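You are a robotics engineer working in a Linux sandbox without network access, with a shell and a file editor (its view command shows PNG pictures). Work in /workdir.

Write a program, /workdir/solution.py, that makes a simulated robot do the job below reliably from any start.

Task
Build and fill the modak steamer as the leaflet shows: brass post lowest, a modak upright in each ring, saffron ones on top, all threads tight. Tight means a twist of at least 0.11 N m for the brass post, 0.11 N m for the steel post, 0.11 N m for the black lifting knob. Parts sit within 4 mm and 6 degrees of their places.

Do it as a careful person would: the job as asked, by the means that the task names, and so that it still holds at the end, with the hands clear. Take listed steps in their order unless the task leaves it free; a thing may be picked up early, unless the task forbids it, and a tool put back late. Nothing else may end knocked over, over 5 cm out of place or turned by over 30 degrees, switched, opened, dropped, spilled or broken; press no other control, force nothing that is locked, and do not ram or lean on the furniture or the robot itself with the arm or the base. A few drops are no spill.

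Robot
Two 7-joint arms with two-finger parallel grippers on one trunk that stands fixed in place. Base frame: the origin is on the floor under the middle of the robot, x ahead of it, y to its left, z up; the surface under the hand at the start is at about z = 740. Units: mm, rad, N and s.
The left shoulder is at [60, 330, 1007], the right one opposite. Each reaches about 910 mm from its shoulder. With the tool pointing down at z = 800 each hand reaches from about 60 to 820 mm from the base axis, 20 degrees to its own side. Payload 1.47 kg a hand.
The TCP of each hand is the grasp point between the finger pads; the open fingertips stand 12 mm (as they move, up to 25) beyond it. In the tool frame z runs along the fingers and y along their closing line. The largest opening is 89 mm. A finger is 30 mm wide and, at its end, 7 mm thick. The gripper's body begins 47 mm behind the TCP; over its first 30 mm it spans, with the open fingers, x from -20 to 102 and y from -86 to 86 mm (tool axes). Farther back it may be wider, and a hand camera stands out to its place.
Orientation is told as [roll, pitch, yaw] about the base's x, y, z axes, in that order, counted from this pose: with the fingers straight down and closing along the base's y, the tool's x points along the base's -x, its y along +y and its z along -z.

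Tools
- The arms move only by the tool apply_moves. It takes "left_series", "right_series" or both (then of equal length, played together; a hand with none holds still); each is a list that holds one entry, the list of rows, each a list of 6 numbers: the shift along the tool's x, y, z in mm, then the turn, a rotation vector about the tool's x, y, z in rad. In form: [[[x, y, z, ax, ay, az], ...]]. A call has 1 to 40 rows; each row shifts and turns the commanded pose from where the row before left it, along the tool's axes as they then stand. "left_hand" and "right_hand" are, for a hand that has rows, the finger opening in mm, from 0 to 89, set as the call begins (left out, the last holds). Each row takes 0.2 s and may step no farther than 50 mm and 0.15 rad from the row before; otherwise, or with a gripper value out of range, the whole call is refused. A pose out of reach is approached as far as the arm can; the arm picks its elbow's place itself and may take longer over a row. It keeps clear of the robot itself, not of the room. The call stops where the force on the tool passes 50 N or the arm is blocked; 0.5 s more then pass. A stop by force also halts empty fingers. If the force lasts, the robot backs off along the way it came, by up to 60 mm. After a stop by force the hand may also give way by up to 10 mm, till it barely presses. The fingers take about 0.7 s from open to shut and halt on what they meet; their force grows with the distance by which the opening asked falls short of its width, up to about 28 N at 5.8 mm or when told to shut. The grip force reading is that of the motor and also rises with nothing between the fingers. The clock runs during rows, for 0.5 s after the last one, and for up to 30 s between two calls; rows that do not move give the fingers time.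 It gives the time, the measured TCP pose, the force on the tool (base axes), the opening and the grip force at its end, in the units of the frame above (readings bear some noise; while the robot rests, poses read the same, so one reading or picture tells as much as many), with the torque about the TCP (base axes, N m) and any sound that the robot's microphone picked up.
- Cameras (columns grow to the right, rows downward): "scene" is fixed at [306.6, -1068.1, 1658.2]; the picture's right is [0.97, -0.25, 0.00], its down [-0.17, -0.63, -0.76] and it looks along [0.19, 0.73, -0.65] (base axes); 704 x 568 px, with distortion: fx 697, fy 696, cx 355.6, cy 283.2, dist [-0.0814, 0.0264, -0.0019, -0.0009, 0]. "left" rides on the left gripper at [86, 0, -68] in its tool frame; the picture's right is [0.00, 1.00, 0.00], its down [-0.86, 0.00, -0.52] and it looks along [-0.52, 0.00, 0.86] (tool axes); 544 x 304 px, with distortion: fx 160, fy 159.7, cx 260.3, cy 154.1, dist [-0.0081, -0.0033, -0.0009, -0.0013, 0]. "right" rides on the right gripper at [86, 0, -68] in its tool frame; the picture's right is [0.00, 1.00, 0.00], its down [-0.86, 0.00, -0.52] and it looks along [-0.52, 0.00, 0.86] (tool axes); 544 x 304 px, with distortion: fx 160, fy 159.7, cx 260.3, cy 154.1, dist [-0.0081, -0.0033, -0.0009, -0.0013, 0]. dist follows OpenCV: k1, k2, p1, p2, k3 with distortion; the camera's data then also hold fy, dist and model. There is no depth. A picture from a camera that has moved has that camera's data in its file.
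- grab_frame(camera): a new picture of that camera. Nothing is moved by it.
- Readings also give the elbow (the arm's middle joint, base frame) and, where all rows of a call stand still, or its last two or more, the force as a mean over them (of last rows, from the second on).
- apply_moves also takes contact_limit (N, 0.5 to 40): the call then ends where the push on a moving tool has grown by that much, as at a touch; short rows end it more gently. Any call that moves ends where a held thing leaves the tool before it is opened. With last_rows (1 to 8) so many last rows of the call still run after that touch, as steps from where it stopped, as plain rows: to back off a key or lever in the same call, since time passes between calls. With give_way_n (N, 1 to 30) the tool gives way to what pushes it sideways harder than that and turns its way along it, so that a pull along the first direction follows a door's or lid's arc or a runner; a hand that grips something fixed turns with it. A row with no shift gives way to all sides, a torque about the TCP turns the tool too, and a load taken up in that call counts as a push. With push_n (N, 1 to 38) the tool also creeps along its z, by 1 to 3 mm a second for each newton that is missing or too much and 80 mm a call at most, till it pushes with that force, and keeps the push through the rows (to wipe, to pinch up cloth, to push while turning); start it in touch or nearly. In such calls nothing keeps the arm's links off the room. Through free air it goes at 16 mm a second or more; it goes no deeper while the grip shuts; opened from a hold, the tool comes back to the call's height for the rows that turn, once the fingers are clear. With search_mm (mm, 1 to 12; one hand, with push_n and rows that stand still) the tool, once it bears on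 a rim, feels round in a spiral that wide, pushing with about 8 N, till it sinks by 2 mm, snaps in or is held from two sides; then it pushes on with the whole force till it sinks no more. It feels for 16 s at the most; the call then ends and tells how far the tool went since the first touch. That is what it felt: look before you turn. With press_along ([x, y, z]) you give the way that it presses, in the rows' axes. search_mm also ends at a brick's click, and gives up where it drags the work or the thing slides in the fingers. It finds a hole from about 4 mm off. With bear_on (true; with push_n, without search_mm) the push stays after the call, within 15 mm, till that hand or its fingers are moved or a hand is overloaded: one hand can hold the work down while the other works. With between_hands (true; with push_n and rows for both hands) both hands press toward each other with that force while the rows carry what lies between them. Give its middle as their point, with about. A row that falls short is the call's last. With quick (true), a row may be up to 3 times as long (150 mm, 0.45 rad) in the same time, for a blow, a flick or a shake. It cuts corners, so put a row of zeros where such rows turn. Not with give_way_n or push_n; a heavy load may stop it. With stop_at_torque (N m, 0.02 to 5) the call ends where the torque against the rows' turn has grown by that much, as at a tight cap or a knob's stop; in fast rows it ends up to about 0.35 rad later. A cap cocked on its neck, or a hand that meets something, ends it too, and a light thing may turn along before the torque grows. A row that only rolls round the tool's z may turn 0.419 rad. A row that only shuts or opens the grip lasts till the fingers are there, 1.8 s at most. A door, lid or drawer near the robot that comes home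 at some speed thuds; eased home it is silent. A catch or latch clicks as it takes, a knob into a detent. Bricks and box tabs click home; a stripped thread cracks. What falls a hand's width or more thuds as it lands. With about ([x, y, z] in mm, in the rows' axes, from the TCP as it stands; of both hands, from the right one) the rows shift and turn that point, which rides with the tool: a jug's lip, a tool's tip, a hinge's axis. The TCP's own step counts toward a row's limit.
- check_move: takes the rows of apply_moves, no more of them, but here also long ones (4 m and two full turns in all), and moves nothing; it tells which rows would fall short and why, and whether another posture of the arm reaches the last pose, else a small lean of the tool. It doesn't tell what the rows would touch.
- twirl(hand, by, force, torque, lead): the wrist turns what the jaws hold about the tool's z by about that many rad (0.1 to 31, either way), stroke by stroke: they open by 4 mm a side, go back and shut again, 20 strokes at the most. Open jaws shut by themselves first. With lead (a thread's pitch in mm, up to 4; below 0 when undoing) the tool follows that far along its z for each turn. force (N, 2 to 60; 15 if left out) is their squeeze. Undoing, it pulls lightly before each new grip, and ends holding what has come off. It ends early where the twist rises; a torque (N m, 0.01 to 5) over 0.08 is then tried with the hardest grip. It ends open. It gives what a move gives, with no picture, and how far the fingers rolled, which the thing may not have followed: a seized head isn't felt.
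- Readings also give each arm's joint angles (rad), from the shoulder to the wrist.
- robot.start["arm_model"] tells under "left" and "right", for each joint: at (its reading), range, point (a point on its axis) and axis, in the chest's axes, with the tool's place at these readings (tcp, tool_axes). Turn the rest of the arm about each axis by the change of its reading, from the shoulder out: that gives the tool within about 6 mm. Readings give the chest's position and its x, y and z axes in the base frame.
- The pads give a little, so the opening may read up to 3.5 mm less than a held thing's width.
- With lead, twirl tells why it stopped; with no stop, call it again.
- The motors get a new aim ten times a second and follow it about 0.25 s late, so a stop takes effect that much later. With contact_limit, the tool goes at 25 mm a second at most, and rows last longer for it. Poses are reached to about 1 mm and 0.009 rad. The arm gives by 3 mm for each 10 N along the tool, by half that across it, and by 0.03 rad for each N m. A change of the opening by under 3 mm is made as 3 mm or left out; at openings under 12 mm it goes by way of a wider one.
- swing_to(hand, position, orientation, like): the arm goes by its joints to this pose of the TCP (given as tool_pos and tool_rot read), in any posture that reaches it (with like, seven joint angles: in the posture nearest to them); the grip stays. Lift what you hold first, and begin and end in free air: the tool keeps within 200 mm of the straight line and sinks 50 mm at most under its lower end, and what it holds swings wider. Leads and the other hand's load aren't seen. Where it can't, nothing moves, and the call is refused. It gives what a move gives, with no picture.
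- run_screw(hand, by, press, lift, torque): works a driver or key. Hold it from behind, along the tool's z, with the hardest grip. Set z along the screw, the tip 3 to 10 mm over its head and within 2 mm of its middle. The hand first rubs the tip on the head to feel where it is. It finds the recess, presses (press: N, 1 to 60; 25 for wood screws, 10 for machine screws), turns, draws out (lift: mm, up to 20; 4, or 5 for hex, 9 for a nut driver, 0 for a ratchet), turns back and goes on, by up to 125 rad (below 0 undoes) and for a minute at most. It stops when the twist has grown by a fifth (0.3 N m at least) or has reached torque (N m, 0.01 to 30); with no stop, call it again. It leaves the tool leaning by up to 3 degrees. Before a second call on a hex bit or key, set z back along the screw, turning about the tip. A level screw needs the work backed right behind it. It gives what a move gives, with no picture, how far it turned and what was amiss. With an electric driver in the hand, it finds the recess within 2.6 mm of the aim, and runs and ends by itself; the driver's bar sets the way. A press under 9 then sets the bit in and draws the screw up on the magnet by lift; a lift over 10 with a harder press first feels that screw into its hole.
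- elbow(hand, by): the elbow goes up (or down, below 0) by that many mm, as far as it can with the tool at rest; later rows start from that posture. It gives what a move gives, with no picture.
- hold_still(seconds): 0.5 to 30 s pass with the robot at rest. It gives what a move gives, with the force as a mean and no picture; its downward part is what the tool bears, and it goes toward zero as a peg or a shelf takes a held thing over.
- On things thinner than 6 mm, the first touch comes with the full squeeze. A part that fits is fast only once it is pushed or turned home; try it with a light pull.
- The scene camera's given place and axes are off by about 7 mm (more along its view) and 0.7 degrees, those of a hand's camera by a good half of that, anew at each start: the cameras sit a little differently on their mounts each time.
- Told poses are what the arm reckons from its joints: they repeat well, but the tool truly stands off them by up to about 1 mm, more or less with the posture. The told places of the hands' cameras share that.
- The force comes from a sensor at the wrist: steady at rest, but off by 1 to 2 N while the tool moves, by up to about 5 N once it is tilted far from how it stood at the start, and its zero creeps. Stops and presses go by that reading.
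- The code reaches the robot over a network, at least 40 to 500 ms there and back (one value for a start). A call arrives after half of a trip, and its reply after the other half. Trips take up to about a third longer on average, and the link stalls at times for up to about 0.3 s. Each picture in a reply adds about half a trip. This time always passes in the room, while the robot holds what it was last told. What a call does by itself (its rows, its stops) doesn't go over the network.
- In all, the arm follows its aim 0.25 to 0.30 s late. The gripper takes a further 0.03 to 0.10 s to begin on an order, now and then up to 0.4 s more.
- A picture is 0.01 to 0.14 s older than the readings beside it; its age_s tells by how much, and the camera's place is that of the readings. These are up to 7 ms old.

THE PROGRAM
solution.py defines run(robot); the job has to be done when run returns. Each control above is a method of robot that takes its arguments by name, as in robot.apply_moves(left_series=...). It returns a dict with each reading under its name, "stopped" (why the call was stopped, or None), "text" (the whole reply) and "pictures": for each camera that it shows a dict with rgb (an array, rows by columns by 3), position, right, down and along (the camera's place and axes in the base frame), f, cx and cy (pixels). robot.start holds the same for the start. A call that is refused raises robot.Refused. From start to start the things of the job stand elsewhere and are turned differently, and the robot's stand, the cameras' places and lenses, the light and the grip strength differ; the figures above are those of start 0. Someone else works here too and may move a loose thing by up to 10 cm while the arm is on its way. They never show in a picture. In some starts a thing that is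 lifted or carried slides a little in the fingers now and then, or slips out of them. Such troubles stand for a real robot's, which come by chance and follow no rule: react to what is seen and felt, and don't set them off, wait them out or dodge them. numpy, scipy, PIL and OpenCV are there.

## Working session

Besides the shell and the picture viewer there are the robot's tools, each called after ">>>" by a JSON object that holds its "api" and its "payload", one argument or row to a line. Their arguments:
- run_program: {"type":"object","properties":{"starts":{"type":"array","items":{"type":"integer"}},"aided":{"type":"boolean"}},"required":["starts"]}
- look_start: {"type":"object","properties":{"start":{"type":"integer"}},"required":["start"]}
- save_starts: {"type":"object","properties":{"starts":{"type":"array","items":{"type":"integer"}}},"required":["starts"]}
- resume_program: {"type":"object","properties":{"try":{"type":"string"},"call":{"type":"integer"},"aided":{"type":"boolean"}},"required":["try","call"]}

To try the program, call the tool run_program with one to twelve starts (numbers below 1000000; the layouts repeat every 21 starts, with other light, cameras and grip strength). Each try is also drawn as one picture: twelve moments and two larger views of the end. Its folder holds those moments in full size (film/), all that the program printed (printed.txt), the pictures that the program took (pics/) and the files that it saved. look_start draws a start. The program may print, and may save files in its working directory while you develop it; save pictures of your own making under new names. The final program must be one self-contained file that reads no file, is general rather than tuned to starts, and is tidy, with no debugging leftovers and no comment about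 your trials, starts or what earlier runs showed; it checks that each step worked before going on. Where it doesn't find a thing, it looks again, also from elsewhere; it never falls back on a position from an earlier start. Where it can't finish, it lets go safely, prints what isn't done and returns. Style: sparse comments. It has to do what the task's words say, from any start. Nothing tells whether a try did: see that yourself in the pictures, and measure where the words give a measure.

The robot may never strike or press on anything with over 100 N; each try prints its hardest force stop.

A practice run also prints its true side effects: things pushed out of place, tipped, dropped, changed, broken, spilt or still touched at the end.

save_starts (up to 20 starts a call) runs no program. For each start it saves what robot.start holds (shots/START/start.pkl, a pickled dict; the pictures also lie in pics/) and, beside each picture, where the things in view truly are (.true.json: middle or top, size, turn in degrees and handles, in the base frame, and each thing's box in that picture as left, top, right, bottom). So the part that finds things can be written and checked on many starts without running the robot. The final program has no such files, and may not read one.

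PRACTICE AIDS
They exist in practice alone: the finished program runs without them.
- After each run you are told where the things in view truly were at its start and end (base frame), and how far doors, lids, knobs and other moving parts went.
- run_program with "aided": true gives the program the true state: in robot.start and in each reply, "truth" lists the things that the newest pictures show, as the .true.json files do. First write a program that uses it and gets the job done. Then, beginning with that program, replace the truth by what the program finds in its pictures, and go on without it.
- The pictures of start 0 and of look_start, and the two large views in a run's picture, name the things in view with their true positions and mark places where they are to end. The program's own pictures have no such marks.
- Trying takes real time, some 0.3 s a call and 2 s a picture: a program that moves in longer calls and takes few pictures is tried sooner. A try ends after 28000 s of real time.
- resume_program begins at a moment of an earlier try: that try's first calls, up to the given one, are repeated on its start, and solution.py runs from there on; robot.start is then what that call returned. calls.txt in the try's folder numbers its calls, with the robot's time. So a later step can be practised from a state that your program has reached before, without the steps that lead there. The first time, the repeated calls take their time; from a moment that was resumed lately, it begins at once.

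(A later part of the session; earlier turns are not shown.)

View /workdir/tmp/top.png

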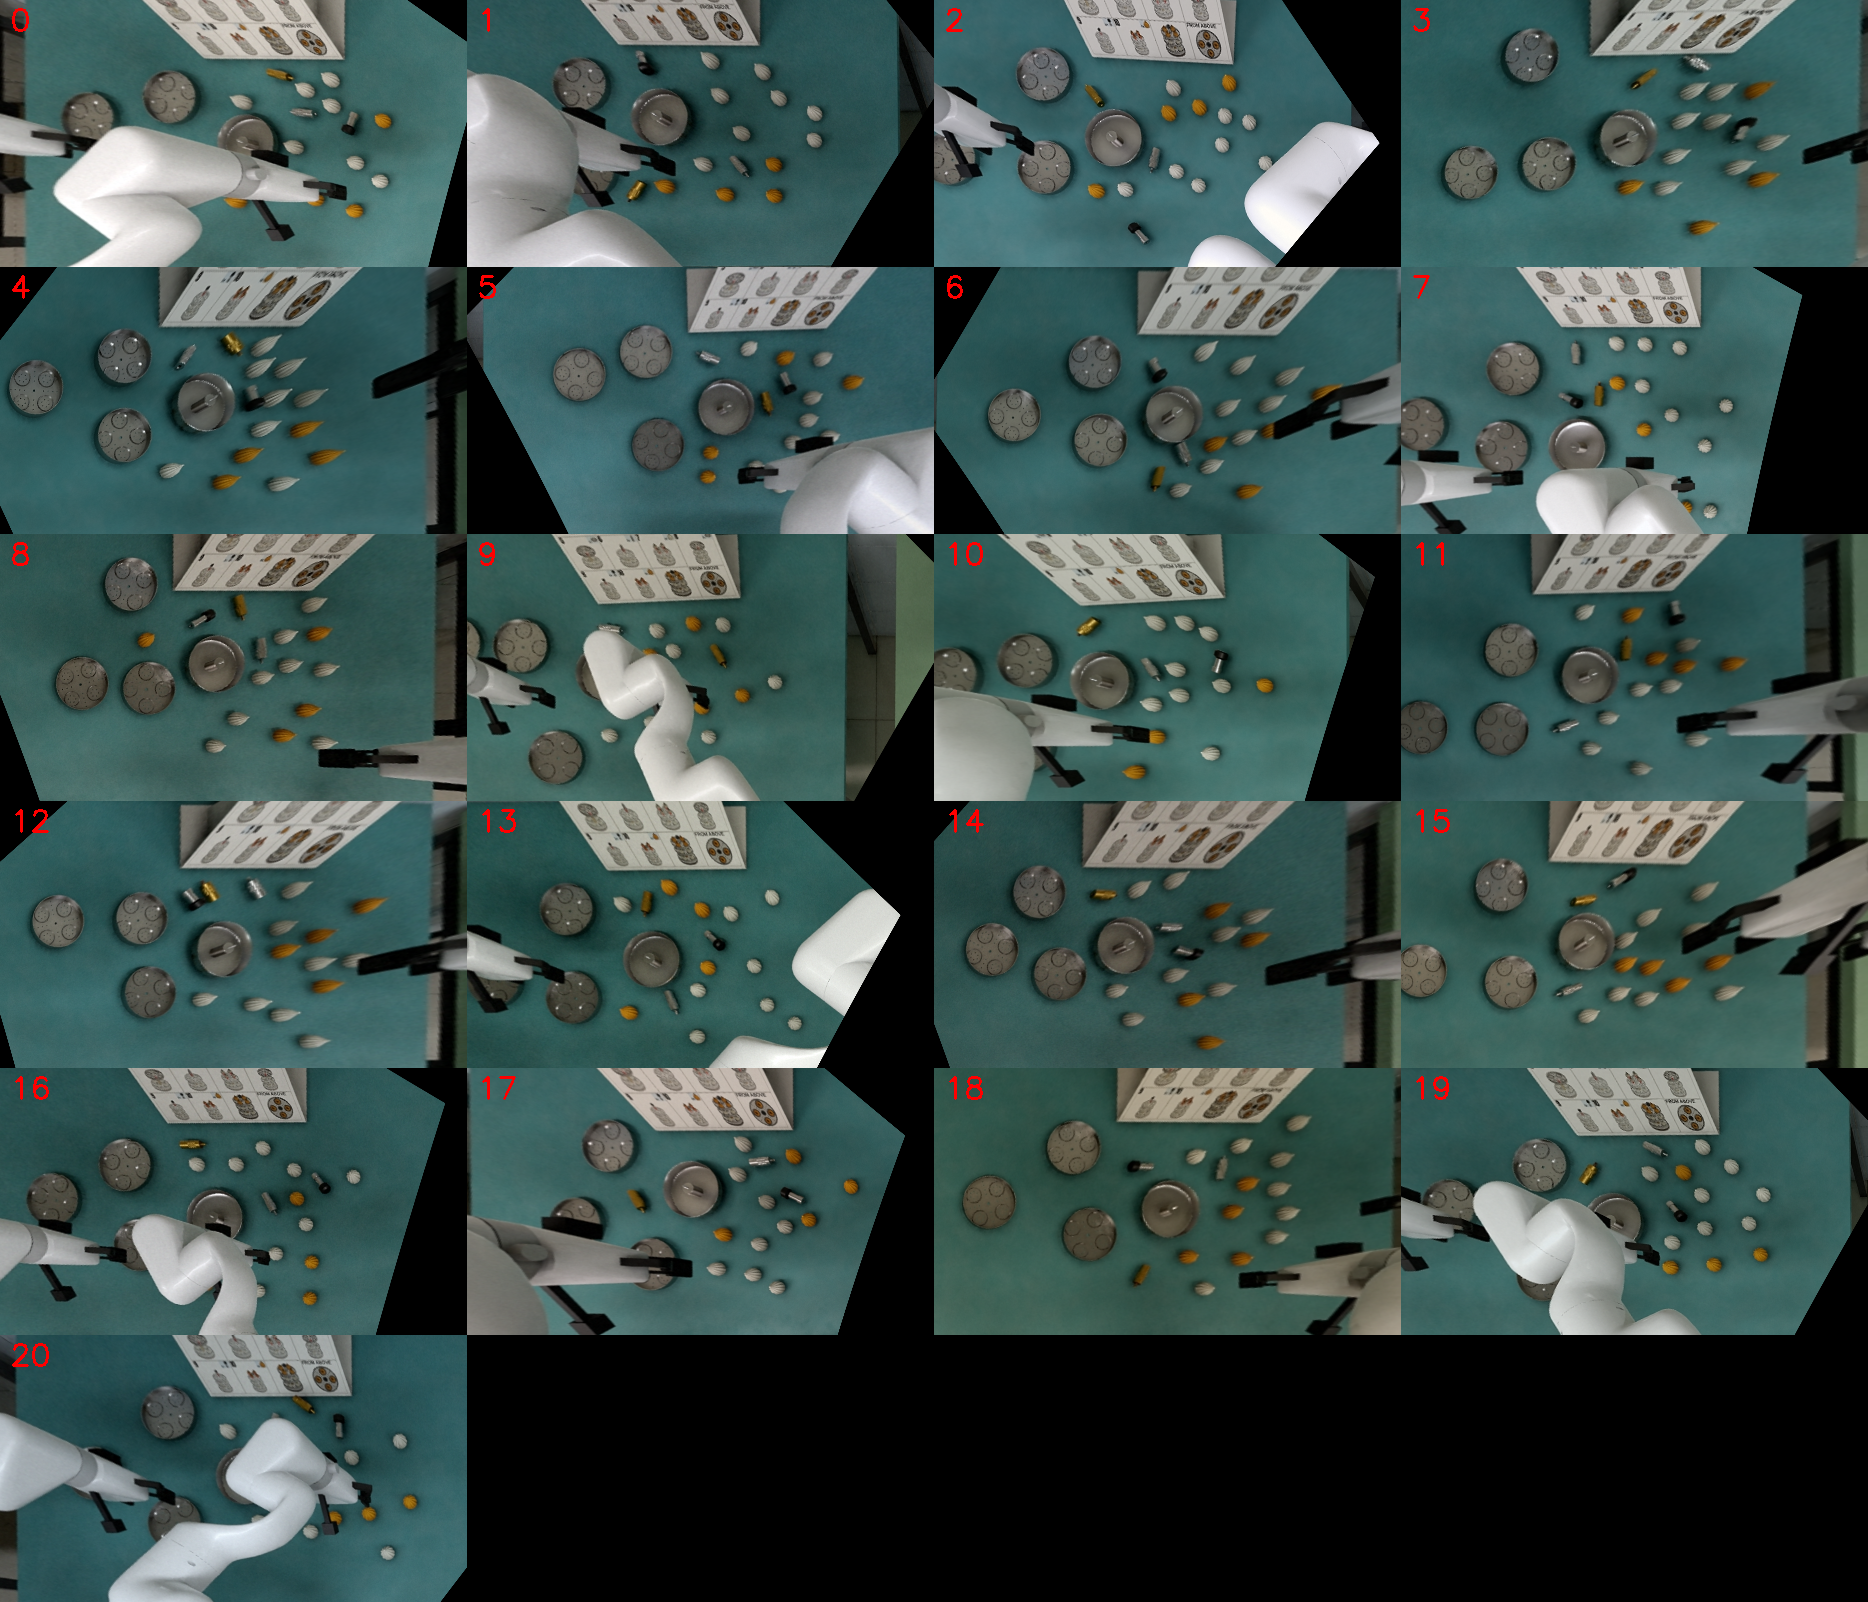

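```bash
cd /workdir; mkdir -p dev; cat > dev/lib0.py <<'E'
import math, pickle
import numpy as np, cv2
from scipy.spatial.transform import Rotation as Rot

DOWN = np.diag([-1.0, 1.0, -1.0])
CAM_P = np.array([86.0, 0.0, -68.0])

def rot_of(rpy):
    return Rot.from_euler("xyz", rpy).as_matrix() @ DOWN
def rpy_of(R):
    return Rot.from_matrix(R @ DOWN.T).as_euler("xyz")
def unit(v):
    v = np.asarray(v, float); return v / np.linalg.norm(v)
def project(c, P):
    d = np.asarray(P, float) - np.array(c['position']); R = np.array([c['right'], c['down'], c['along']])
    q = d @ R.T; x = q[..., 0] / q[..., 2]; y = q[..., 1] / q[..., 2]
    k1, k2, p1, p2, k3 = c['dist']; r2 = x * x + y * y; s = 1 + k1 * r2 + k2 * r2 * r2 + k3 * r2 ** 3
    xd = x * s + 2 * p1 * x * y + p2 * (r2 + 2 * x * x); yd = y * s + p1 * (r2 + 2 * y * y) + 2 * p2 * x * y
    return np.stack([c['f'] * xd + c['cx'], c['fy'] * yd + c['cy']], -1)
def rays(c, uv):
    K = np.array([[c['f'], 0, c['cx']], [0, c['fy'], c['cy']], [0, 0, 1.]])
    n = cv2.undistortPoints(np.asarray(uv, float).reshape(-1, 1, 2), K, np.array(c['dist'], float)).reshape(-1, 2)
    return np.c_[n, np.ones(len(n))] @ np.array([c['right'], c['down'], c['along']])
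def on_plane(c, uv, z):
    r = rays(c, uv); p = np.array(c['position'])
    return p + r * ((z - p[2]) / r[:, 2])[:, None]

class Bot:
    def __init__(s, robot):
        s.r = robot; s.last = robot.start; s.n = 0
    def pose(s, h):
        return np.array(s.last[h + '_tool_pos'], float), rot_of(s.last[h + '_tool_rot'])
    def rows(s, p0, R0, p1, R1, step=40, turn=0.14):
        rv = Rot.from_matrix(R0.T @ R1).as_rotvec()
        n = max(1, int(math.ceil(max(np.linalg.norm(p1 - p0) / step, np.linalg.norm(rv) / turn))))
        out = []; R = R0; dR = Rot.from_rotvec(rv / n).as_matrix()
        for i in range(n):
            out.append([float(x) for x in list(R.T @ (p1 - p0) / n) + list(rv / n)]); R = R @ dR
        return out
    def go(s, h, p=None, R=None, grip=None, step=40, turn=0.14, still=0, **kw):
        p0, R0 = s.pose(h)
        p = p0 if p is None else np.array(p, float); R = R0 if R is None else R
        rows = s.rows(p0, R0, p, R, step, turn) + [[0.] * 6] * still
        for i in range(0, len(rows), 40):
            a = {h + '_series': [rows[i:i + 40]]}
            if grip is not None: a[h + '_hand'] = grip
            s.last = s.r.apply_moves(**a, **kw)
            if s.last['stopped']: print('STOP', s.last['stopped']); break
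        p1, R1 = s.pose(h)
        print(h, 'at', p1, 'err', (p1 - p).round(1), np.degrees(Rot.from_matrix(R1 @ R.T).as_rotvec()).round(2), 'F', s.last[h + '_force'], 'T', s.last[h + '_torque'], 'w', s.last[h + '_grip_width'], s.last[h + '_grasp_force'], 't', s.last['t'], list(s.last['pictures']))
        return s.last
    def snap(s, cam, name):
        r = s.r.grab_frame(camera=cam)
        pickle.dump(r, open(name + '.pkl', 'wb'))
        return r['pictures'][cam]
    def view(s, h, target, dist, elev, azim, name):
        # camera looks at target, from a distance, elev degrees below the level, heading azim
        R = Rot.from_euler('z', azim, degrees=True).as_matrix() @ Rot.from_euler('y', elev - 58.85, degrees=True).as_matrix() @ DOWN
        along = R @ np.array([-0.517, 0, 0.856])
        p = np.array(target) - dist * along - R @ CAM_P
        s.go(h, p, R)
        return s.snap(h, name)
E
cat > tmp/lf.py <<'E'
import sys; sys.path.insert(0,'dev')
from lib0 import *
s=pickle.load(open('shots/0/start.pkl','rb')); c=s['pictures']['scene']
b=on_plane(c,[(474,222),(558,353)],742); print(b)
for uv,y in (((554,110),b[0,1]),((670,228),b[1,1])):
    r=rays(c,[uv])[0]; p=c['position']; print(p+r*(y-p[1])/r[1])
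print(on_plane(c,[(492,291),(450,323),(461,384)],752))
E
python3 tmp/lf.py
```

```text
[[ 884.33593497   93.27011912  742.        ]
 [ 880.50802588 -323.60724511  742.        ]]
[1031.98536768   93.27011912  999.61976162]
[1030.60116321 -323.60724511  995.65228697]
[[ 825.14299176 -144.83762124  752.        ]
 [ 713.12217128 -208.87892936  752.        ]
 [ 678.91609993 -354.91927237  752.        ]]
```

```bash
cd /workdir; cat > dev/e1.py <<'E'
def run(robot):
    b = Bot(robot)
    b.go('left', [450, 350, 1020])
    b.go('right', [600, -200, 1020])
    print(b.last['text'])
    def L(u, v):
        return np.array([882 + 149 * v, 93 - 417 * u, 742 + 256 * v])
    b.view('right', L(.5, .5), 240, 30, 0, 'leaf_all')
    k = 0
    for v in (0.75, 0.45, 0.2):
        for u in (0.25, 0.75):
            b.view('right', L(u, v), 135, 30, 0, 'leaf_%d' % k); k += 1
    b.view('right', L(.5, .5), 240, 30, 0, 'leaf_all2')
    b.go('right', [600, -200, 1000], DOWN)
    for nm, t in (('brass', [825, -145, 752]), ('steel', [713, -209, 752]), ('knob', [679, -355, 752]), ('modak', [420, -364, 760]), ('base', [620, -50, 770])):
        b.view('right', t, 170 if nm=='brass' else 150, 75, 0, nm + '_a')
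        b.view('right', t, 170 if nm=='brass' else 160, 50, 0, nm + '_b')
    b.go('right', [450, -400, 1000], DOWN)
    b.view('left', [507, 173, 745], 125, 85, 0, 'plate_a')
    b.view('left', [507, 173, 745], 140, 50, 0, 'plate_b')
    b.go('left', [450, 350, 1020], DOWN)
E
cat dev/lib0.py dev/e1.py > solution.py
```

```text
(no output)
```

>>> {"api": "run_program", "payload": {
  "starts": [0],
  "aided": true
}}

```text
start 0: the program ran to its end; ended at 45 s after 45 calls; force stops 0; side effects: none; picture: runs/004_start0/film.png
truly, at the start (base frame, mm): steamer base middle [620.0, -50.0, 763.0], turned -90.0 degrees; steamer plate middle [507.0, 173.0, 747.0], turned -123.0 degrees; white modak middle [519.0, -171.0, 761.0], turned -167.0 degrees; white modak middle [734.0, -297.0, 761.0], turned -178.0 degrees; white modak middle [564.0, -367.0, 761.0], turned 107.0 degrees; white modak middle [611.0, -184.0, 761.0], turned 165.0 degrees; steamer plate middle [696.0, 435.0, 747.0], turned -34.0 degrees; white modak middle [745.0, -29.0, 761.0], turned 79.0 degrees; white modak middle [509.0, -440.0, 761.0], turned -174.0 degrees; white modak middle [812.0, -293.0, 761.0], turned -104.0 degrees; white modak middle [781.0, -218.0, 761.0], turned 0.0 degrees; steamer plate middle [760.0, 190.0, 747.0], turned -65.0 degrees; saffron modak middle [455.0, -246.0, 761.0], turned 47.0 degrees; saffron modak middle [420.0, -364.0, 761.0], turned -63.0 degrees; saffron modak middle [689.0, -449.0, 761.0], turned -5.0 degrees; saffron modak middle [449.0, -12.0, 761.0], turned -53.0 degrees
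truly, at the end (base frame, mm): steamer base middle [620.0, -50.0, 763.0], turned -90.0 degrees; steamer plate middle [507.0, 173.0, 747.0], turned -123.0 degrees; white modak middle [519.0, -171.0, 761.0], turned -167.0 degrees; white modak middle [734.0, -297.0, 761.0], turned -178.0 degrees; white modak middle [564.0, -367.0, 761.0], turned 107.0 degrees; white modak middle [611.0, -184.0, 761.0], turned 165.0 degrees; steamer plate middle [696.0, 435.0, 747.0], turned -34.0 degrees; white modak middle [745.0, -29.0, 761.0], turned 79.0 degrees; white modak middle [509.0, -440.0, 761.0], turned -174.0 degrees; white modak middle [812.0, -293.0, 761.0], turned -104.0 degrees; white modak middle [781.0, -218.0, 761.0], turned 0.0 degrees; steamer plate middle [760.0, 190.0, 747.0], turned -65.0 degrees; saffron modak middle [455.0, -246.0, 761.0], turned 47.0 degrees; saffron modak middle [420.0, -364.0, 761.0], turned -63.0 degrees; saffron modak middle [689.0, -449.0, 761.0], turned -5.0 degrees; saffron modak middle [449.0, -12.0, 761.0], turned -53.0 degrees
3 4.56 0.7 ] F [1.8, 0.3, -0.7] T [-0.06, 0.2, -0.02] w 88.8 0.1 t 12.1 []
right at [ 817.2 -134.6  970.9] err [ -85.8 -123.4  128.2] [0.23 4.56 0.7 ] F [1.5, 0.5, 0.1] T [-0.07, 0.21, -0.02] w 88.8 0.1 t 13.0 []
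right at [ 862.  -179.5  902.9] err [-41.   40.2  60.2] [-0.11  2.15  0.63] F [1.4, 0.5, 0.1] T [-0.08, 0.19, -0.03] w 88.8 0.0 t 14.3 []
right at [ 859.5 -172.2  912. ] err [  2.7 -56.7 -60. ] [0.24 1.46 0.77] F [1.0, 0.6, 0.1] T [-0.08, 0.14, -0.03] w 88.8 0.0 t 15.3 []
right at [ 600.  -199.7  998.9] err [ 0.   0.3 -1.1] [ 0.23 -0.4   0.  ] F [-0.1, 0.0, 0.3] T [0.0, -0.01, 0.0] w 88.8 0.1 t 17.4 []
right at [ 706.8 -176.5  921.8] err [-137.9  -31.5   94.8] [ 0.   -9.16  0.  ] F [-0.5, 0.0, 0.1] T [0.01, -0.08, 0.0] w 88.8 0.1 t 19.2 []
right at [ 722.2 -171.6  907.1] err [-89.  -26.6  78.8] [-0.05 13.09  0.4 ] F [-0.1, -0.7, 0.7] T [0.1, -0.02, -0.02] w 88.8 0.0 t 20.1 []
right at [ 722.4 -175.8  895.3] err [-15.5  33.2  87.6] [ -0.19 -10.88   0.44] F [-0.7, 0.2, 0.3] T [-0.03, -0.11, 0.01] w 88.8 0.1 t 20.9 []
right at [ 705.4 -209.6  820.5] err [-0.2 -0.6 -0.1] [ 0.4  -0.15  0.06] F [0.2, 0.0, 0.4] T [0.01, 0.05, 0.01] w 88.8 0.1 t 22.3 []
right at [ 704.1 -352.7  807.4] err [ 0.2  2.3 -0.3] [0.11 0.06 0.03] F [-0.9, -0.6, 0.1] T [0.08, -0.13, -0.03] w 88.8 0.0 t 24.6 []
right at [ 671.6 -356.5  821. ] err [-0.  -1.5  0.4] [-0.4   0.26  0.05] F [0.4, 0.0, 0.2] T [0.0, 0.07, 0.01] w 88.8 0.0 t 26.9 []
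right at [ 445.2 -363.4  814.5] err [ 0.3  0.6 -1.2] [ 0.28 -0.74 -0.08] F [-0.9, -0.2, 0.1] T [0.04, -0.13, -0.02] w 88.8 0.1 t 28.8 []
right at [ 412.3 -364.1  829. ] err [-0.3 -0.1  0.4] [-0.11  0.31 -0.07] F [0.2, 0.1, -0.4] T [-0.02, 0.03, 0.0] w 88.8 0.1 t 30.3 []
right at [626.6 -74.5 825. ] err [-18.3 -24.5  -0.7] [ 0.   -2.06  0.11] F [-0.5, 0.0, 0.0] T [0.0, -0.08, 0.0] w 88.8 0.0 t 33.0 []
right at [612.3 -50.1 838.7] err [-0.3 -0.1  0.1] [ 0.11 -0.09  0.02] F [0.3, 0.2, 0.1] T [-0.02, 0.05, 0.0] w 88.8 0.1 t 34.4 []
right at [ 450.6 -400.1 1001.3] err [ 0.6 -0.1  1.3] [-0.    0.11  0.11] F [0.0, -0.1, 0.1] T [0.0, 0.01, 0.0] w 88.8 0.0 t 37.3 []
left at [543.2 173.5 770.4] err [-0.2  0.5 -0.2] [ 0.1   0.15 -0.05] F [-0.1, 0.2, 0.6] T [-0.02, -0.07, 0.01] w 88.8 0.1 t 40.6 []
left at [512.5 173.3 798.4] err [0.  0.3 0.1] [-0.11 -0.15  0.15] F [-0.2, -0.2, -0.4] T [0.03, -0.04, 0.0] w 88.8 0.1 t 42.3 []
left at [ 451.   349.6 1019.3] err [ 1.  -0.4 -0.7] [ 0.11 -0.   -0.23] F [0.0, -0.1, 0.2] T [0.02, -0.01, 0.01] w 88.8 0.0 t 45.4 []
```

```bash
cd /workdir; ls runs/004_start0 runs/004_start0/pics | head -80; head -50 runs/004_start0/printed.txt; head -20 runs/004_start0/calls.txt; cat > tmp/show.py <<'E'
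import sys, pickle, numpy as np, cv2
out=sys.argv[1]; sc=float(sys.argv[2]); cols=int(sys.argv[3]); ims=[]
for f in sys.argv[4:]:
    rot=f.endswith(':r'); f=f[:-2] if rot else f
    if f.endswith('.pkl'):
        r=pickle.load(open(f,'rb')); im=list(r['pictures'].values())[0]['rgb'][:,:,::-1].copy()
    else: im=cv2.imread(f)
    if rot: im=im[::-1,::-1].copy()
    im=cv2.resize(im,None,fx=sc,fy=sc,interpolation=cv2.INTER_CUBIC)
    cv2.putText(im,f.split('/')[-1][:-4],(5,15),0,0.5,(0,0,255),1)
    ims.append(im)
H=max(i.shape[0] for i in ims); W=max(i.shape[1] for i in ims)
ims=[cv2.copyMakeBorder(i,0,H-i.shape[0],0,W-i.shape[1],0) for i in ims]
while len(ims)%cols: ims.append(np.zeros_like(ims[0]))
cv2.imwrite(out,np.vstack([np.hstack(ims[k:k+cols]) for k in range(0,len(ims),cols)]))
E
d=runs/004_start0; python3 tmp/show.py tmp/a.png 1.8 2 $d/leaf_{all,0,1,2,4,5}.pkl:r
```

```text
runs/004_start0:
base_a.pkl
base_b.pkl
brass_a.pkl
brass_b.pkl
calls.txt
film
film.png
knob_a.pkl
knob_b.pkl
leaf_0.pkl
leaf_1.pkl
leaf_2.pkl
leaf_3.pkl
leaf_4.pkl
leaf_5.pkl
leaf_all.pkl
leaf_all2.pkl
modak_a.pkl
modak_b.pkl
pics
plate_a.pkl
plate_b.pkl
printed.txt
solution.py
steel_a.pkl
steel_b.pkl

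runs/004_start0/pics:
000_left.json
000_left.png
000_right.json
000_right.png
000_scene.json
000_scene.png
005_right.json
005_right.png
007_right.json
007_right.png
009_right.json
009_right.png
012_right.json
012_right.png
014_right.json
014_right.png
016_right.json
016_right.png
018_right.json
018_right.png
020_right.json
020_right.png
024_right.json
024_right.png
026_right.json
026_right.png
028_right.json
028_right.png
030_right.json
030_right.png
033_right.json
033_right.png
035_right.json
035_right.png
037_right.json
037_right.png
040_right.json
040_right.png
042_right.json
042_right.png
044_right.json
044_right.png
048_left.json
048_left.png
050_left.json
050_left.png
left at [ 449.3  348.7 1019. ] err [-0.7 -1.3 -1. ] [-0.06  0.11 -0.11] F [-0.1, -0.2, 0.3] T [0.01, -0.03, 0.01] w 88.8 0.1 t 2.4 []
right at [ 599.2 -200.6 1020.2] err [-0.8 -0.6  0.2] [-0.11 -0.11  0.  ] F [0.1, -0.1, 0.0] T [0.01, 0.01, 0.0] w 88.8 0.0 t 5.6 []
t: 5.6
left_tool_pos: [449.5, 349.5, 1020.5]
left_tool_rot: [0.0, 0.0, 0.0]
left_force: [0.1, 0.1, 0.1]
left_torque: [-0.01, 0.01, 0.0]
left_grip_width: 88.8
left_grasp_force: 0.1
left_joint angles: [0.461, -0.332, -0.445, 2.187, -0.148, 1.258, -3.06]
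left_elbow: [25.0, 373.1, 1299.1]
right_tool_pos: [599.2, -200.6, 1020.2]
right_tool_rot: [0.0, 0.0, 0.002]
right_force: [0.1, -0.1, 0.0]
right_torque: [0.01, 0.01, 0.0]
right_grip_width: 88.8
right_grasp_force: 0.0
right_joint angles: [-1.951, -0.621, 1.817, 1.52, 0.604, 1.471, 2.99]
right_elbow: [174.1, -180.9, 1237.9]
right joints allow a turn about the tool's z of: [0.175, -6.283]
chest position: [-0.1, -0.1, 1007.1]
chest axes: [[1.0, 0.0, 0.0], [0.0, 1.0, 0.0], [0.0, 0.0, 1.0]]
right at [ 805.6 -132.5  981.7] err [-51.2 -17.    9.7] [-0.01  5.65  0.29] F [1.7, 0.7, 0.3] T [-0.09, 0.25, -0.02] w 88.8 0.0 t 7.8 []
right at [ 805.9 -132.3  981.7] err [-179.1 -121.    -1.8] [0.09 5.53 0.22] F [1.5, 0.4, 0.0] T [-0.06, 0.2, -0.02] w 88.8 0.0 t 9.4 []
right at [ 807.7 -133.1  980.5] err [-177.3   86.6   -3. ] [0.09 5.65 0.22] F [1.3, 0.4, 0.1] T [-0.06, 0.19, -0.01] w 88.8 0.0 t 10.3 []
right at [ 808.5 -132.3  980.1] err [-131.8 -121.    73.4] [-0.12  5.13  0.24] F [1.3, 0.4, 0.1] T [-0.07, 0.19, -0.02] w 88.8 0.0 t 11.2 []
right at [ 816.5 -136.3  974.4] err [-123.8   83.4   67.7] [0.23 4.56 0.7 ] F [1.8, 0.3, -0.7] T [-0.06, 0.2, -0.02] w 88.8 0.1 t 12.1 []
right at [ 817.2 -134.6  970.9] err [ -85.8 -123.4  128.2] [0.23 4.56 0.7 ] F [1.5, 0.5, 0.1] T [-0.07, 0.21, -0.02] w 88.8 0.1 t 13.0 []
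right at [ 862.  -179.5  902.9] err [-41.   40.2  60.2] [-0.11  2.15  0.63] F [1.4, 0.5, 0.1] T [-0.08, 0.19, -0.03] w 88.8 0.0 t 14.3 []
right at [ 859.5 -172.2  912. ] err [  2.7 -56.7 -60. ] [0.24 1.46 0.77] F [1.0, 0.6, 0.1] T [-0.08, 0.14, -0.03] w 88.8 0.0 t 15.3 []
right at [ 600.  -199.7  998.9] err [ 0.   0.3 -1.1] [ 0.23 -0.4   0.  ] F [-0.1, 0.0, 0.3] T [0.0, -0.01, 0.0] w 88.8 0.1 t 17.4 []
right at [ 706.8 -176.5  921.8] err [-137.9  -31.5   94.8] [ 0.   -9.16  0.  ] F [-0.5, 0.0, 0.1] T [0.01, -0.08, 0.0] w 88.8 0.1 t 19.2 []
right at [ 722.2 -171.6  907.1] err [-89.  -26.6  78.8] [-0.05 13.09  0.4 ] F [-0.1, -0.7, 0.7] T [0.1, -0.02, -0.02] w 88.8 0.0 t 20.1 []
right at [ 722.4 -175.8  895.3] err [-15.5  33.2  87.6] [ -0.19 -10.88   0.44] F [-0.7, 0.2, 0.3] T [-0.03, -0.11, 0.01] w 88.8 0.1 t 20.9 []
right at [ 705.4 -209.6  820.5] err [-0.2 -0.6 -0.1] [ 0.4  -0.15  0.06] F [0.2, 0.0, 0.4] T [0.01, 0.05, 0.01] w 88.8 0.1 t 22.3 []
right at [ 704.1 -352.7  807.4] err [ 0.2  2.3 -0.3] [0.11 0.06 0.03] F [-0.9, -0.6, 0.1] T [0.08, -0.13, -0.03] w 88.8 0.0 t 24.6 []
right at [ 671.6 -356.5  821. ] err [-0.  -1.5  0.4] [-0.4   0.26  0.05] F [0.4, 0.0, 0.2] T [0.0, 0.07, 0.01] w 88.8 0.0 t 26.9 []
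right at [ 445.2 -363.4  814.5] err [ 0.3  0.6 -1.2] [ 0.28 -0.74 -0.08] F [-0.9, -0.2, 0.1] T [0.04, -0.13, -0.02] w 88.8 0.1 t 28.8 []
right at [ 412.3 -364.1  829. ] err [-0.3 -0.1  0.4] [-0.11  0.31 -0.07] F [0.2, 0.1, -0.4] T [-0.02, 0.03, 0.0] w 88.8 0.1 t 30.3 []
right at [626.6 -74.5 825. ] err [-18.3 -24.5  -0.7] [ 0.   -2.06  0.11] F [-0.5, 0.0, 0.0] T [0.0, -0.08, 0.0] w 88.8 0.0 t 33.0 []
right at [612.3 -50.1 838.7] err [-0.3 -0.1  0.1] [ 0.11 -0.09  0.02] F [0.3, 0.2, 0.1] T [-0.02, 0.05, 0.0] w 88.8 0.1 t 34.4 []
right at [ 450.6 -400.1 1001.3] err [ 0.6 -0.1  1.3] [-0.    0.11  0.11] F [0.0, -0.1, 0.1] T [0.0, 0.01, 0.0] w 88.8 0.0 t 37.3 []
left at [543.2 173.5 770.4] err [-0.2  0.5 -0.2] [ 0.1   0.15 -0.05] F [-0.1, 0.2, 0.6] T [-0.02, -0.07, 0.01] w 88.8 0.1 t 40.6 []
left at [512.5 173.3 798.4] err [0.  0.3 0.1] [-0.11 -0.15  0.15] F [-0.2, -0.2, -0.4] T [0.03, -0.04, 0.0] w 88.8 0.1 t 42.3 []
left at [ 451.   349.6 1019.3] err [ 1.  -0.4 -0.7] [ 0.11 -0.   -0.23] F [0.0, -0.1, 0.2] T [0.02, -0.01, 0.01] w 88.8 0.0 t 45.4 []
1 2.4 s apply_moves
2 5.6 s apply_moves
3 7.8 s apply_moves
4 7.8 s grab_frame
5 9.4 s apply_moves
6 9.5 s grab_frame
7 10.3 s apply_moves
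8 10.4 s grab_frame
9 11.2 s apply_moves
10 11.3 s grab_frame
11 12.1 s apply_moves
12 12.2 s grab_frame
13 13.0 s apply_moves
14 13.1 s grab_frame
15 14.3 s apply_moves
16 14.4 s grab_frame
17 15.3 s apply_moves
18 15.4 s grab_frame
19 17.4 s apply_moves
20 19.2 s apply_moves
```

View /workdir/tmp/a.png

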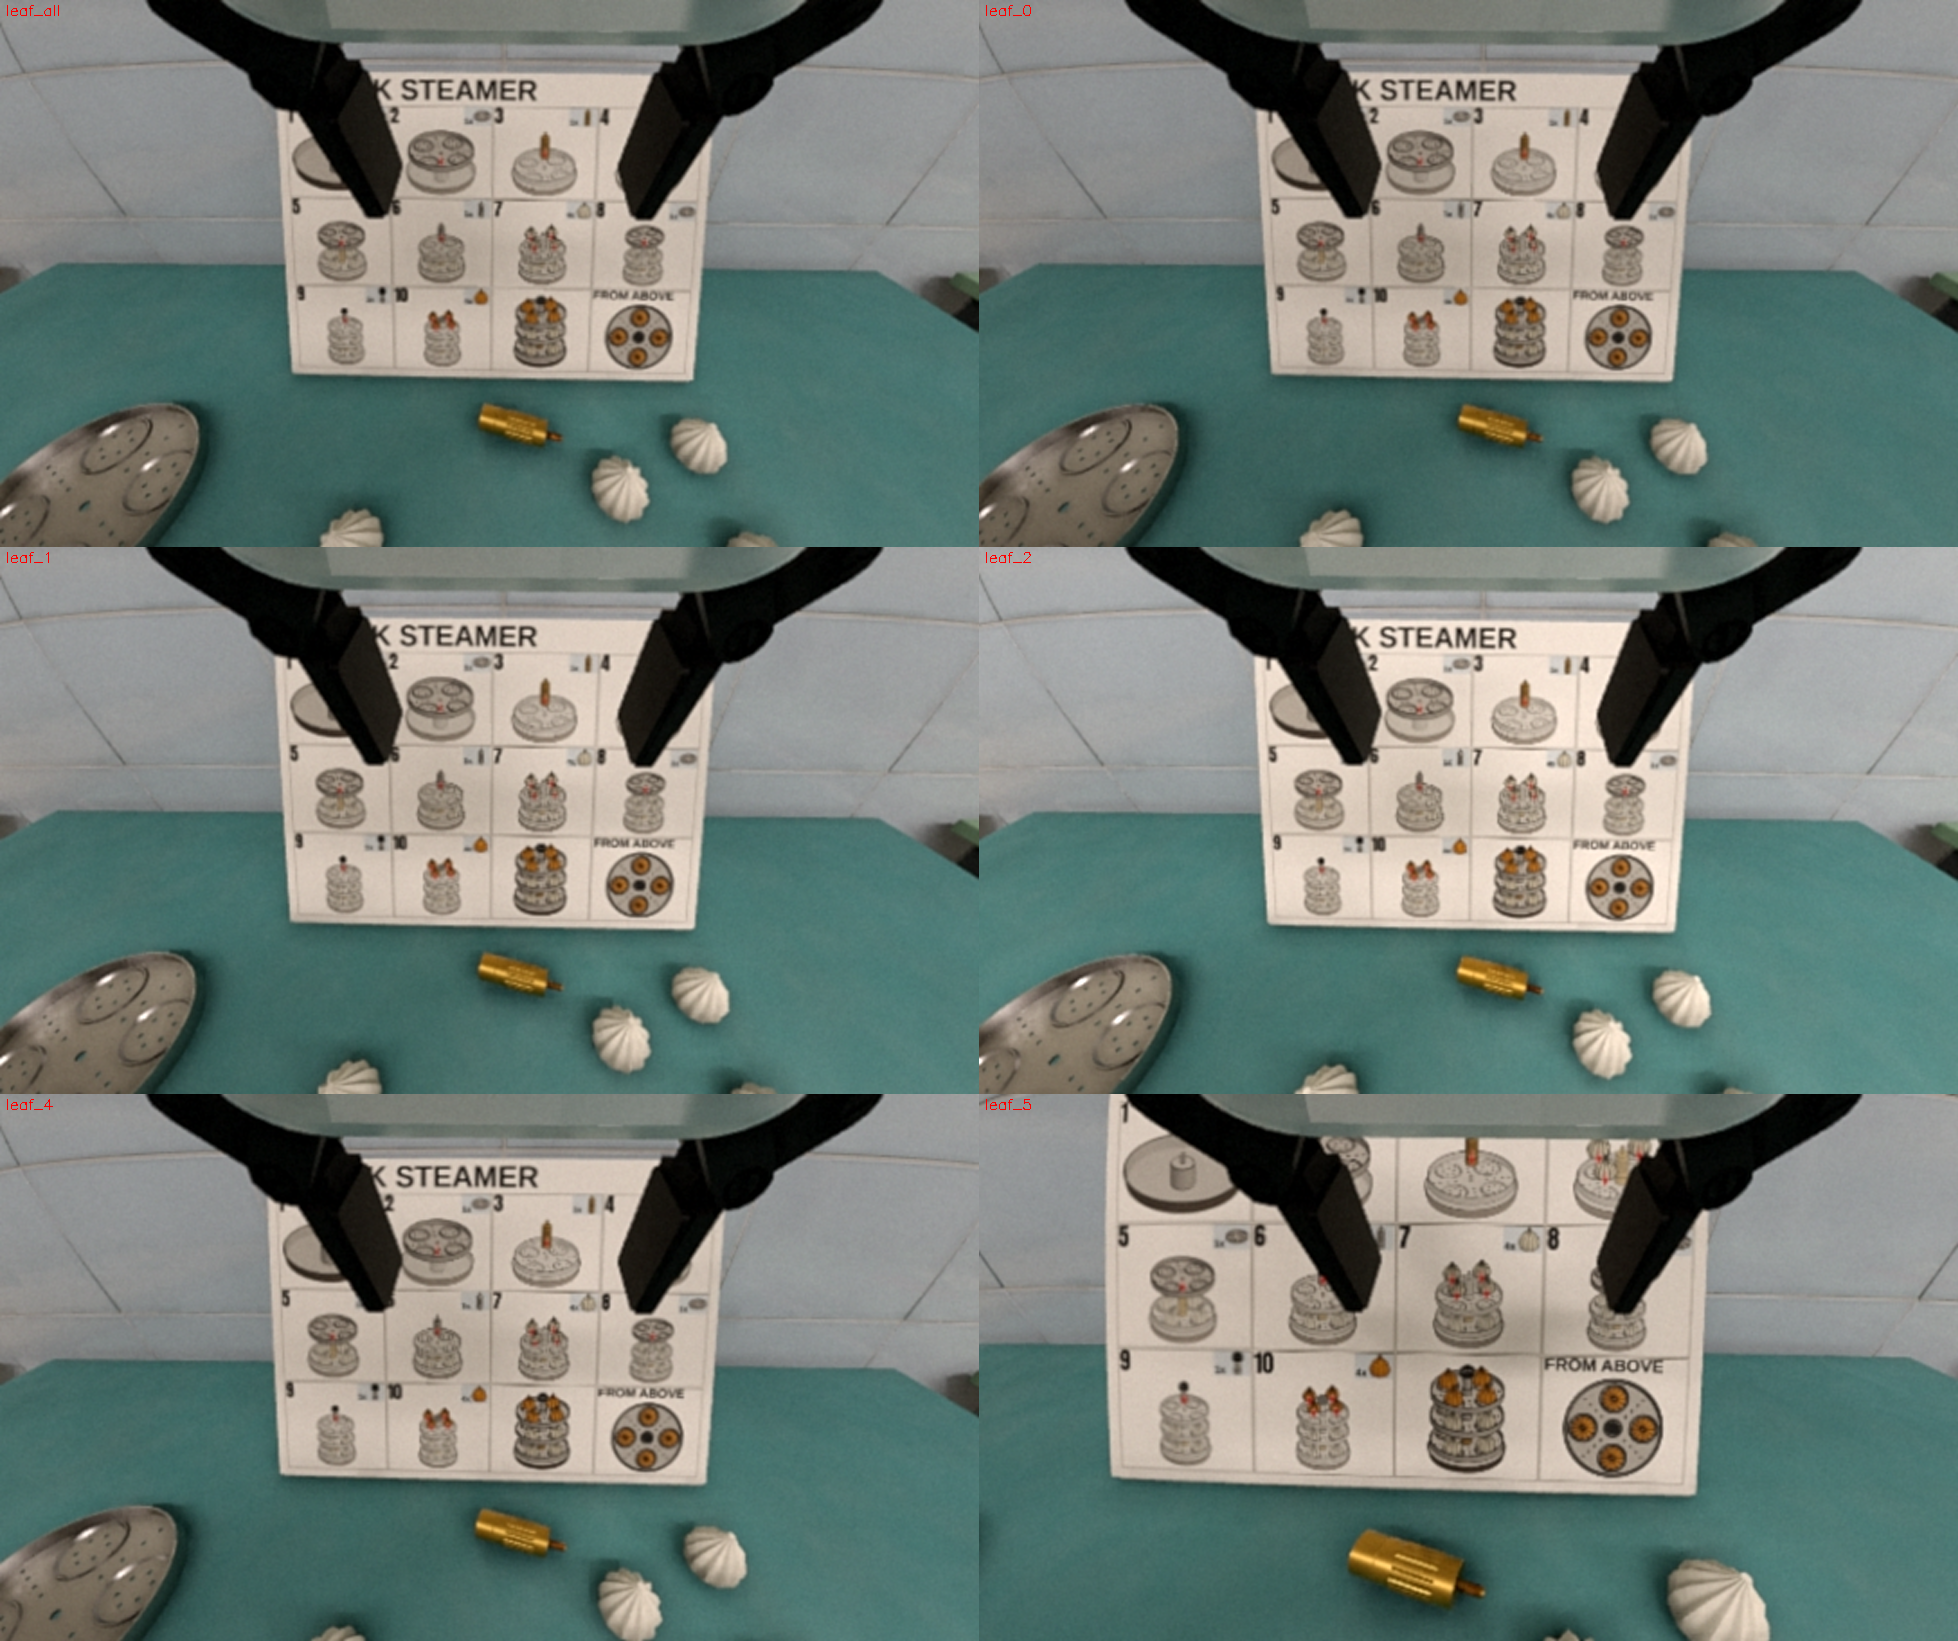

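```bash
cd /workdir; d=runs/004_start0; python3 tmp/show.py tmp/a.png 1.5 2 $d/{steel_b,knob_a,knob_b,modak_b,base_a,base_b,plate_a,plate_b}.pkl:r
```

```text
(no output)
```

View /workdir/tmp/a.png

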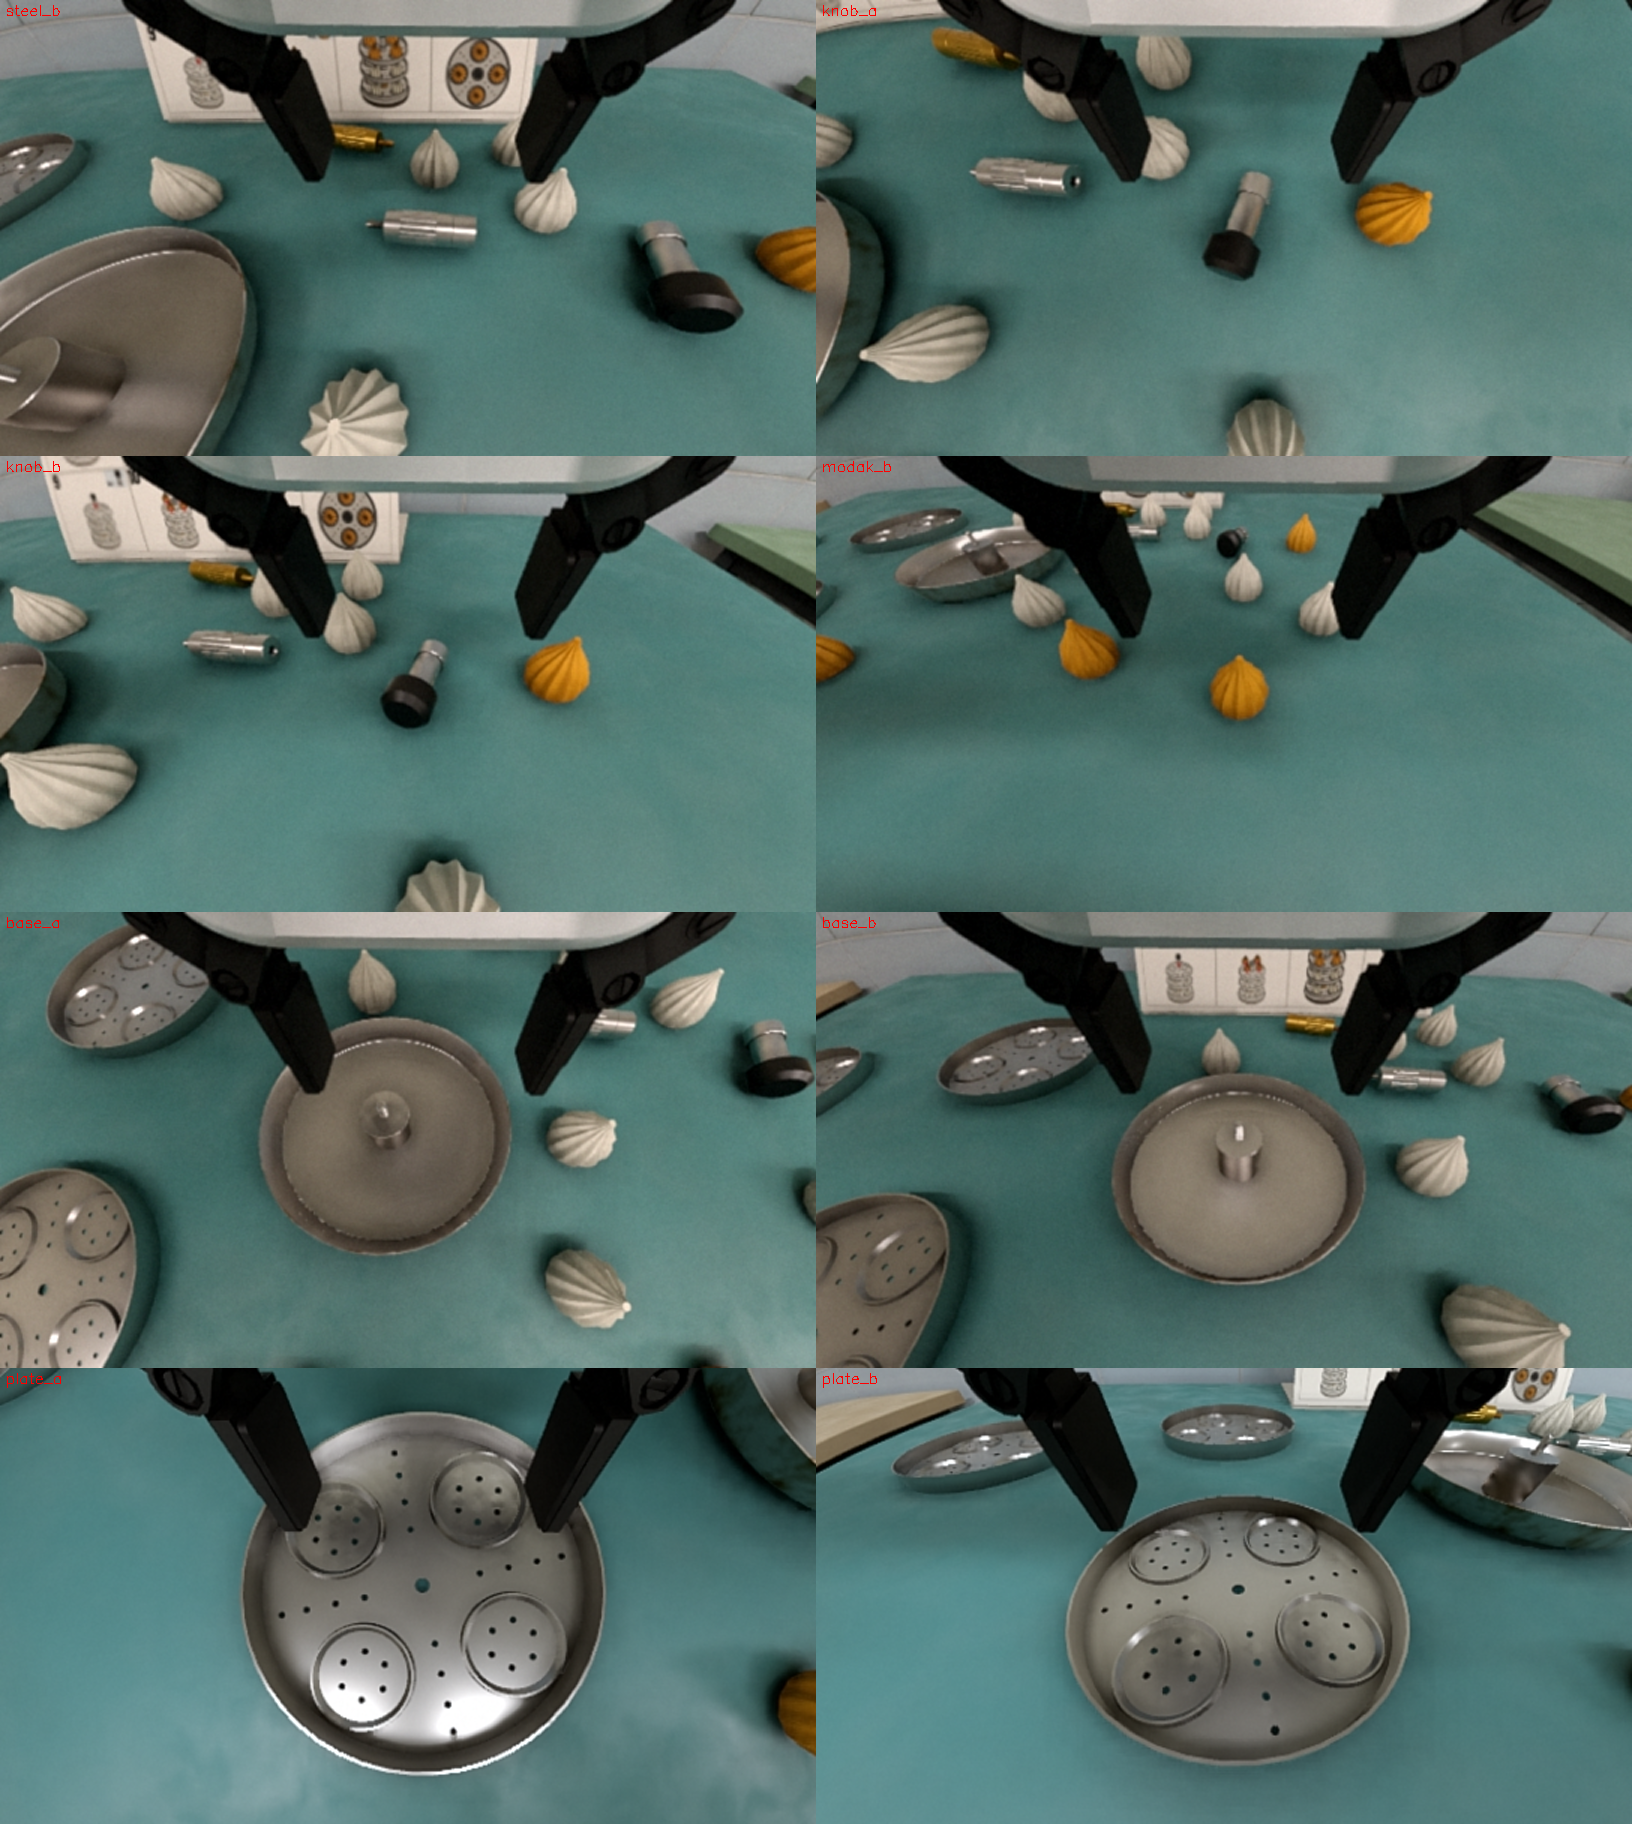

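```bash
cd /workdir; cat > tmp/rect.py <<'E'
import sys; sys.path.insert(0,'dev')
from lib0 import *
def load(f):
    r=pickle.load(open(f,'rb')); return list(r['pictures'].values())[0]
def rect(c,o,ex,ey,half,res,grid=10):
    n=int(2*half/res); a=(np.arange(n)-n/2+.5)*res
    U,V=np.meshgrid(a,a); P=np.array(o,float)+U[...,None]*np.array(ex,float)-V[...,None]*np.array(ey,float)
    uv=project(c,P).astype(np.float32)
    im=cv2.remap(c['rgb'][:,:,::-1].copy(),uv[...,0],uv[...,1],cv2.INTER_CUBIC)
    if grid:
        for g in np.arange(-(half//grid)*grid,half,grid):
            k=int(round(g/res+n/2)); 
            for h in np.arange(-(half//grid)*grid,half,grid):
                j=int(round(h/res+n/2)); cv2.circle(im,(k,j),1,(0,0,255) if g and h else (255,0,0),-1)
    return im
if __name__=='__main__':
    d='runs/004_start0/'
    ims=[rect(load(d+'plate_a.pkl'),[507,173,741],[0,-1,0],[1,0,0],90,.3),
    rect(load(d+'steel_b.pkl'),[713,-209,751],[0,-1,0],[.766,0,.643],45,.15),
    rect(load(d+'knob_a.pkl'),[679,-355,754],[0,-1,0],[1,0,0],45,.15),
    rect(load(d+'leaf_5.pkl'),[825,-145,751],[0,-1,0],[1,0,0],45,.15),
    rect(load(d+'base_b.pkl'),[620,-50,770],[0,-1,0],[0,0,1],45,.15),
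    rect(load(d+'modak_b.pkl'),[564,-367,760],[0,-1,0],[0,0,1],45,.15)]
    cv2.imwrite('tmp/a.png',np.vstack([np.hstack(ims[:3]),np.hstack(ims[3:])]))
E
python3 tmp/rect.py
```

```text
(no output)
```

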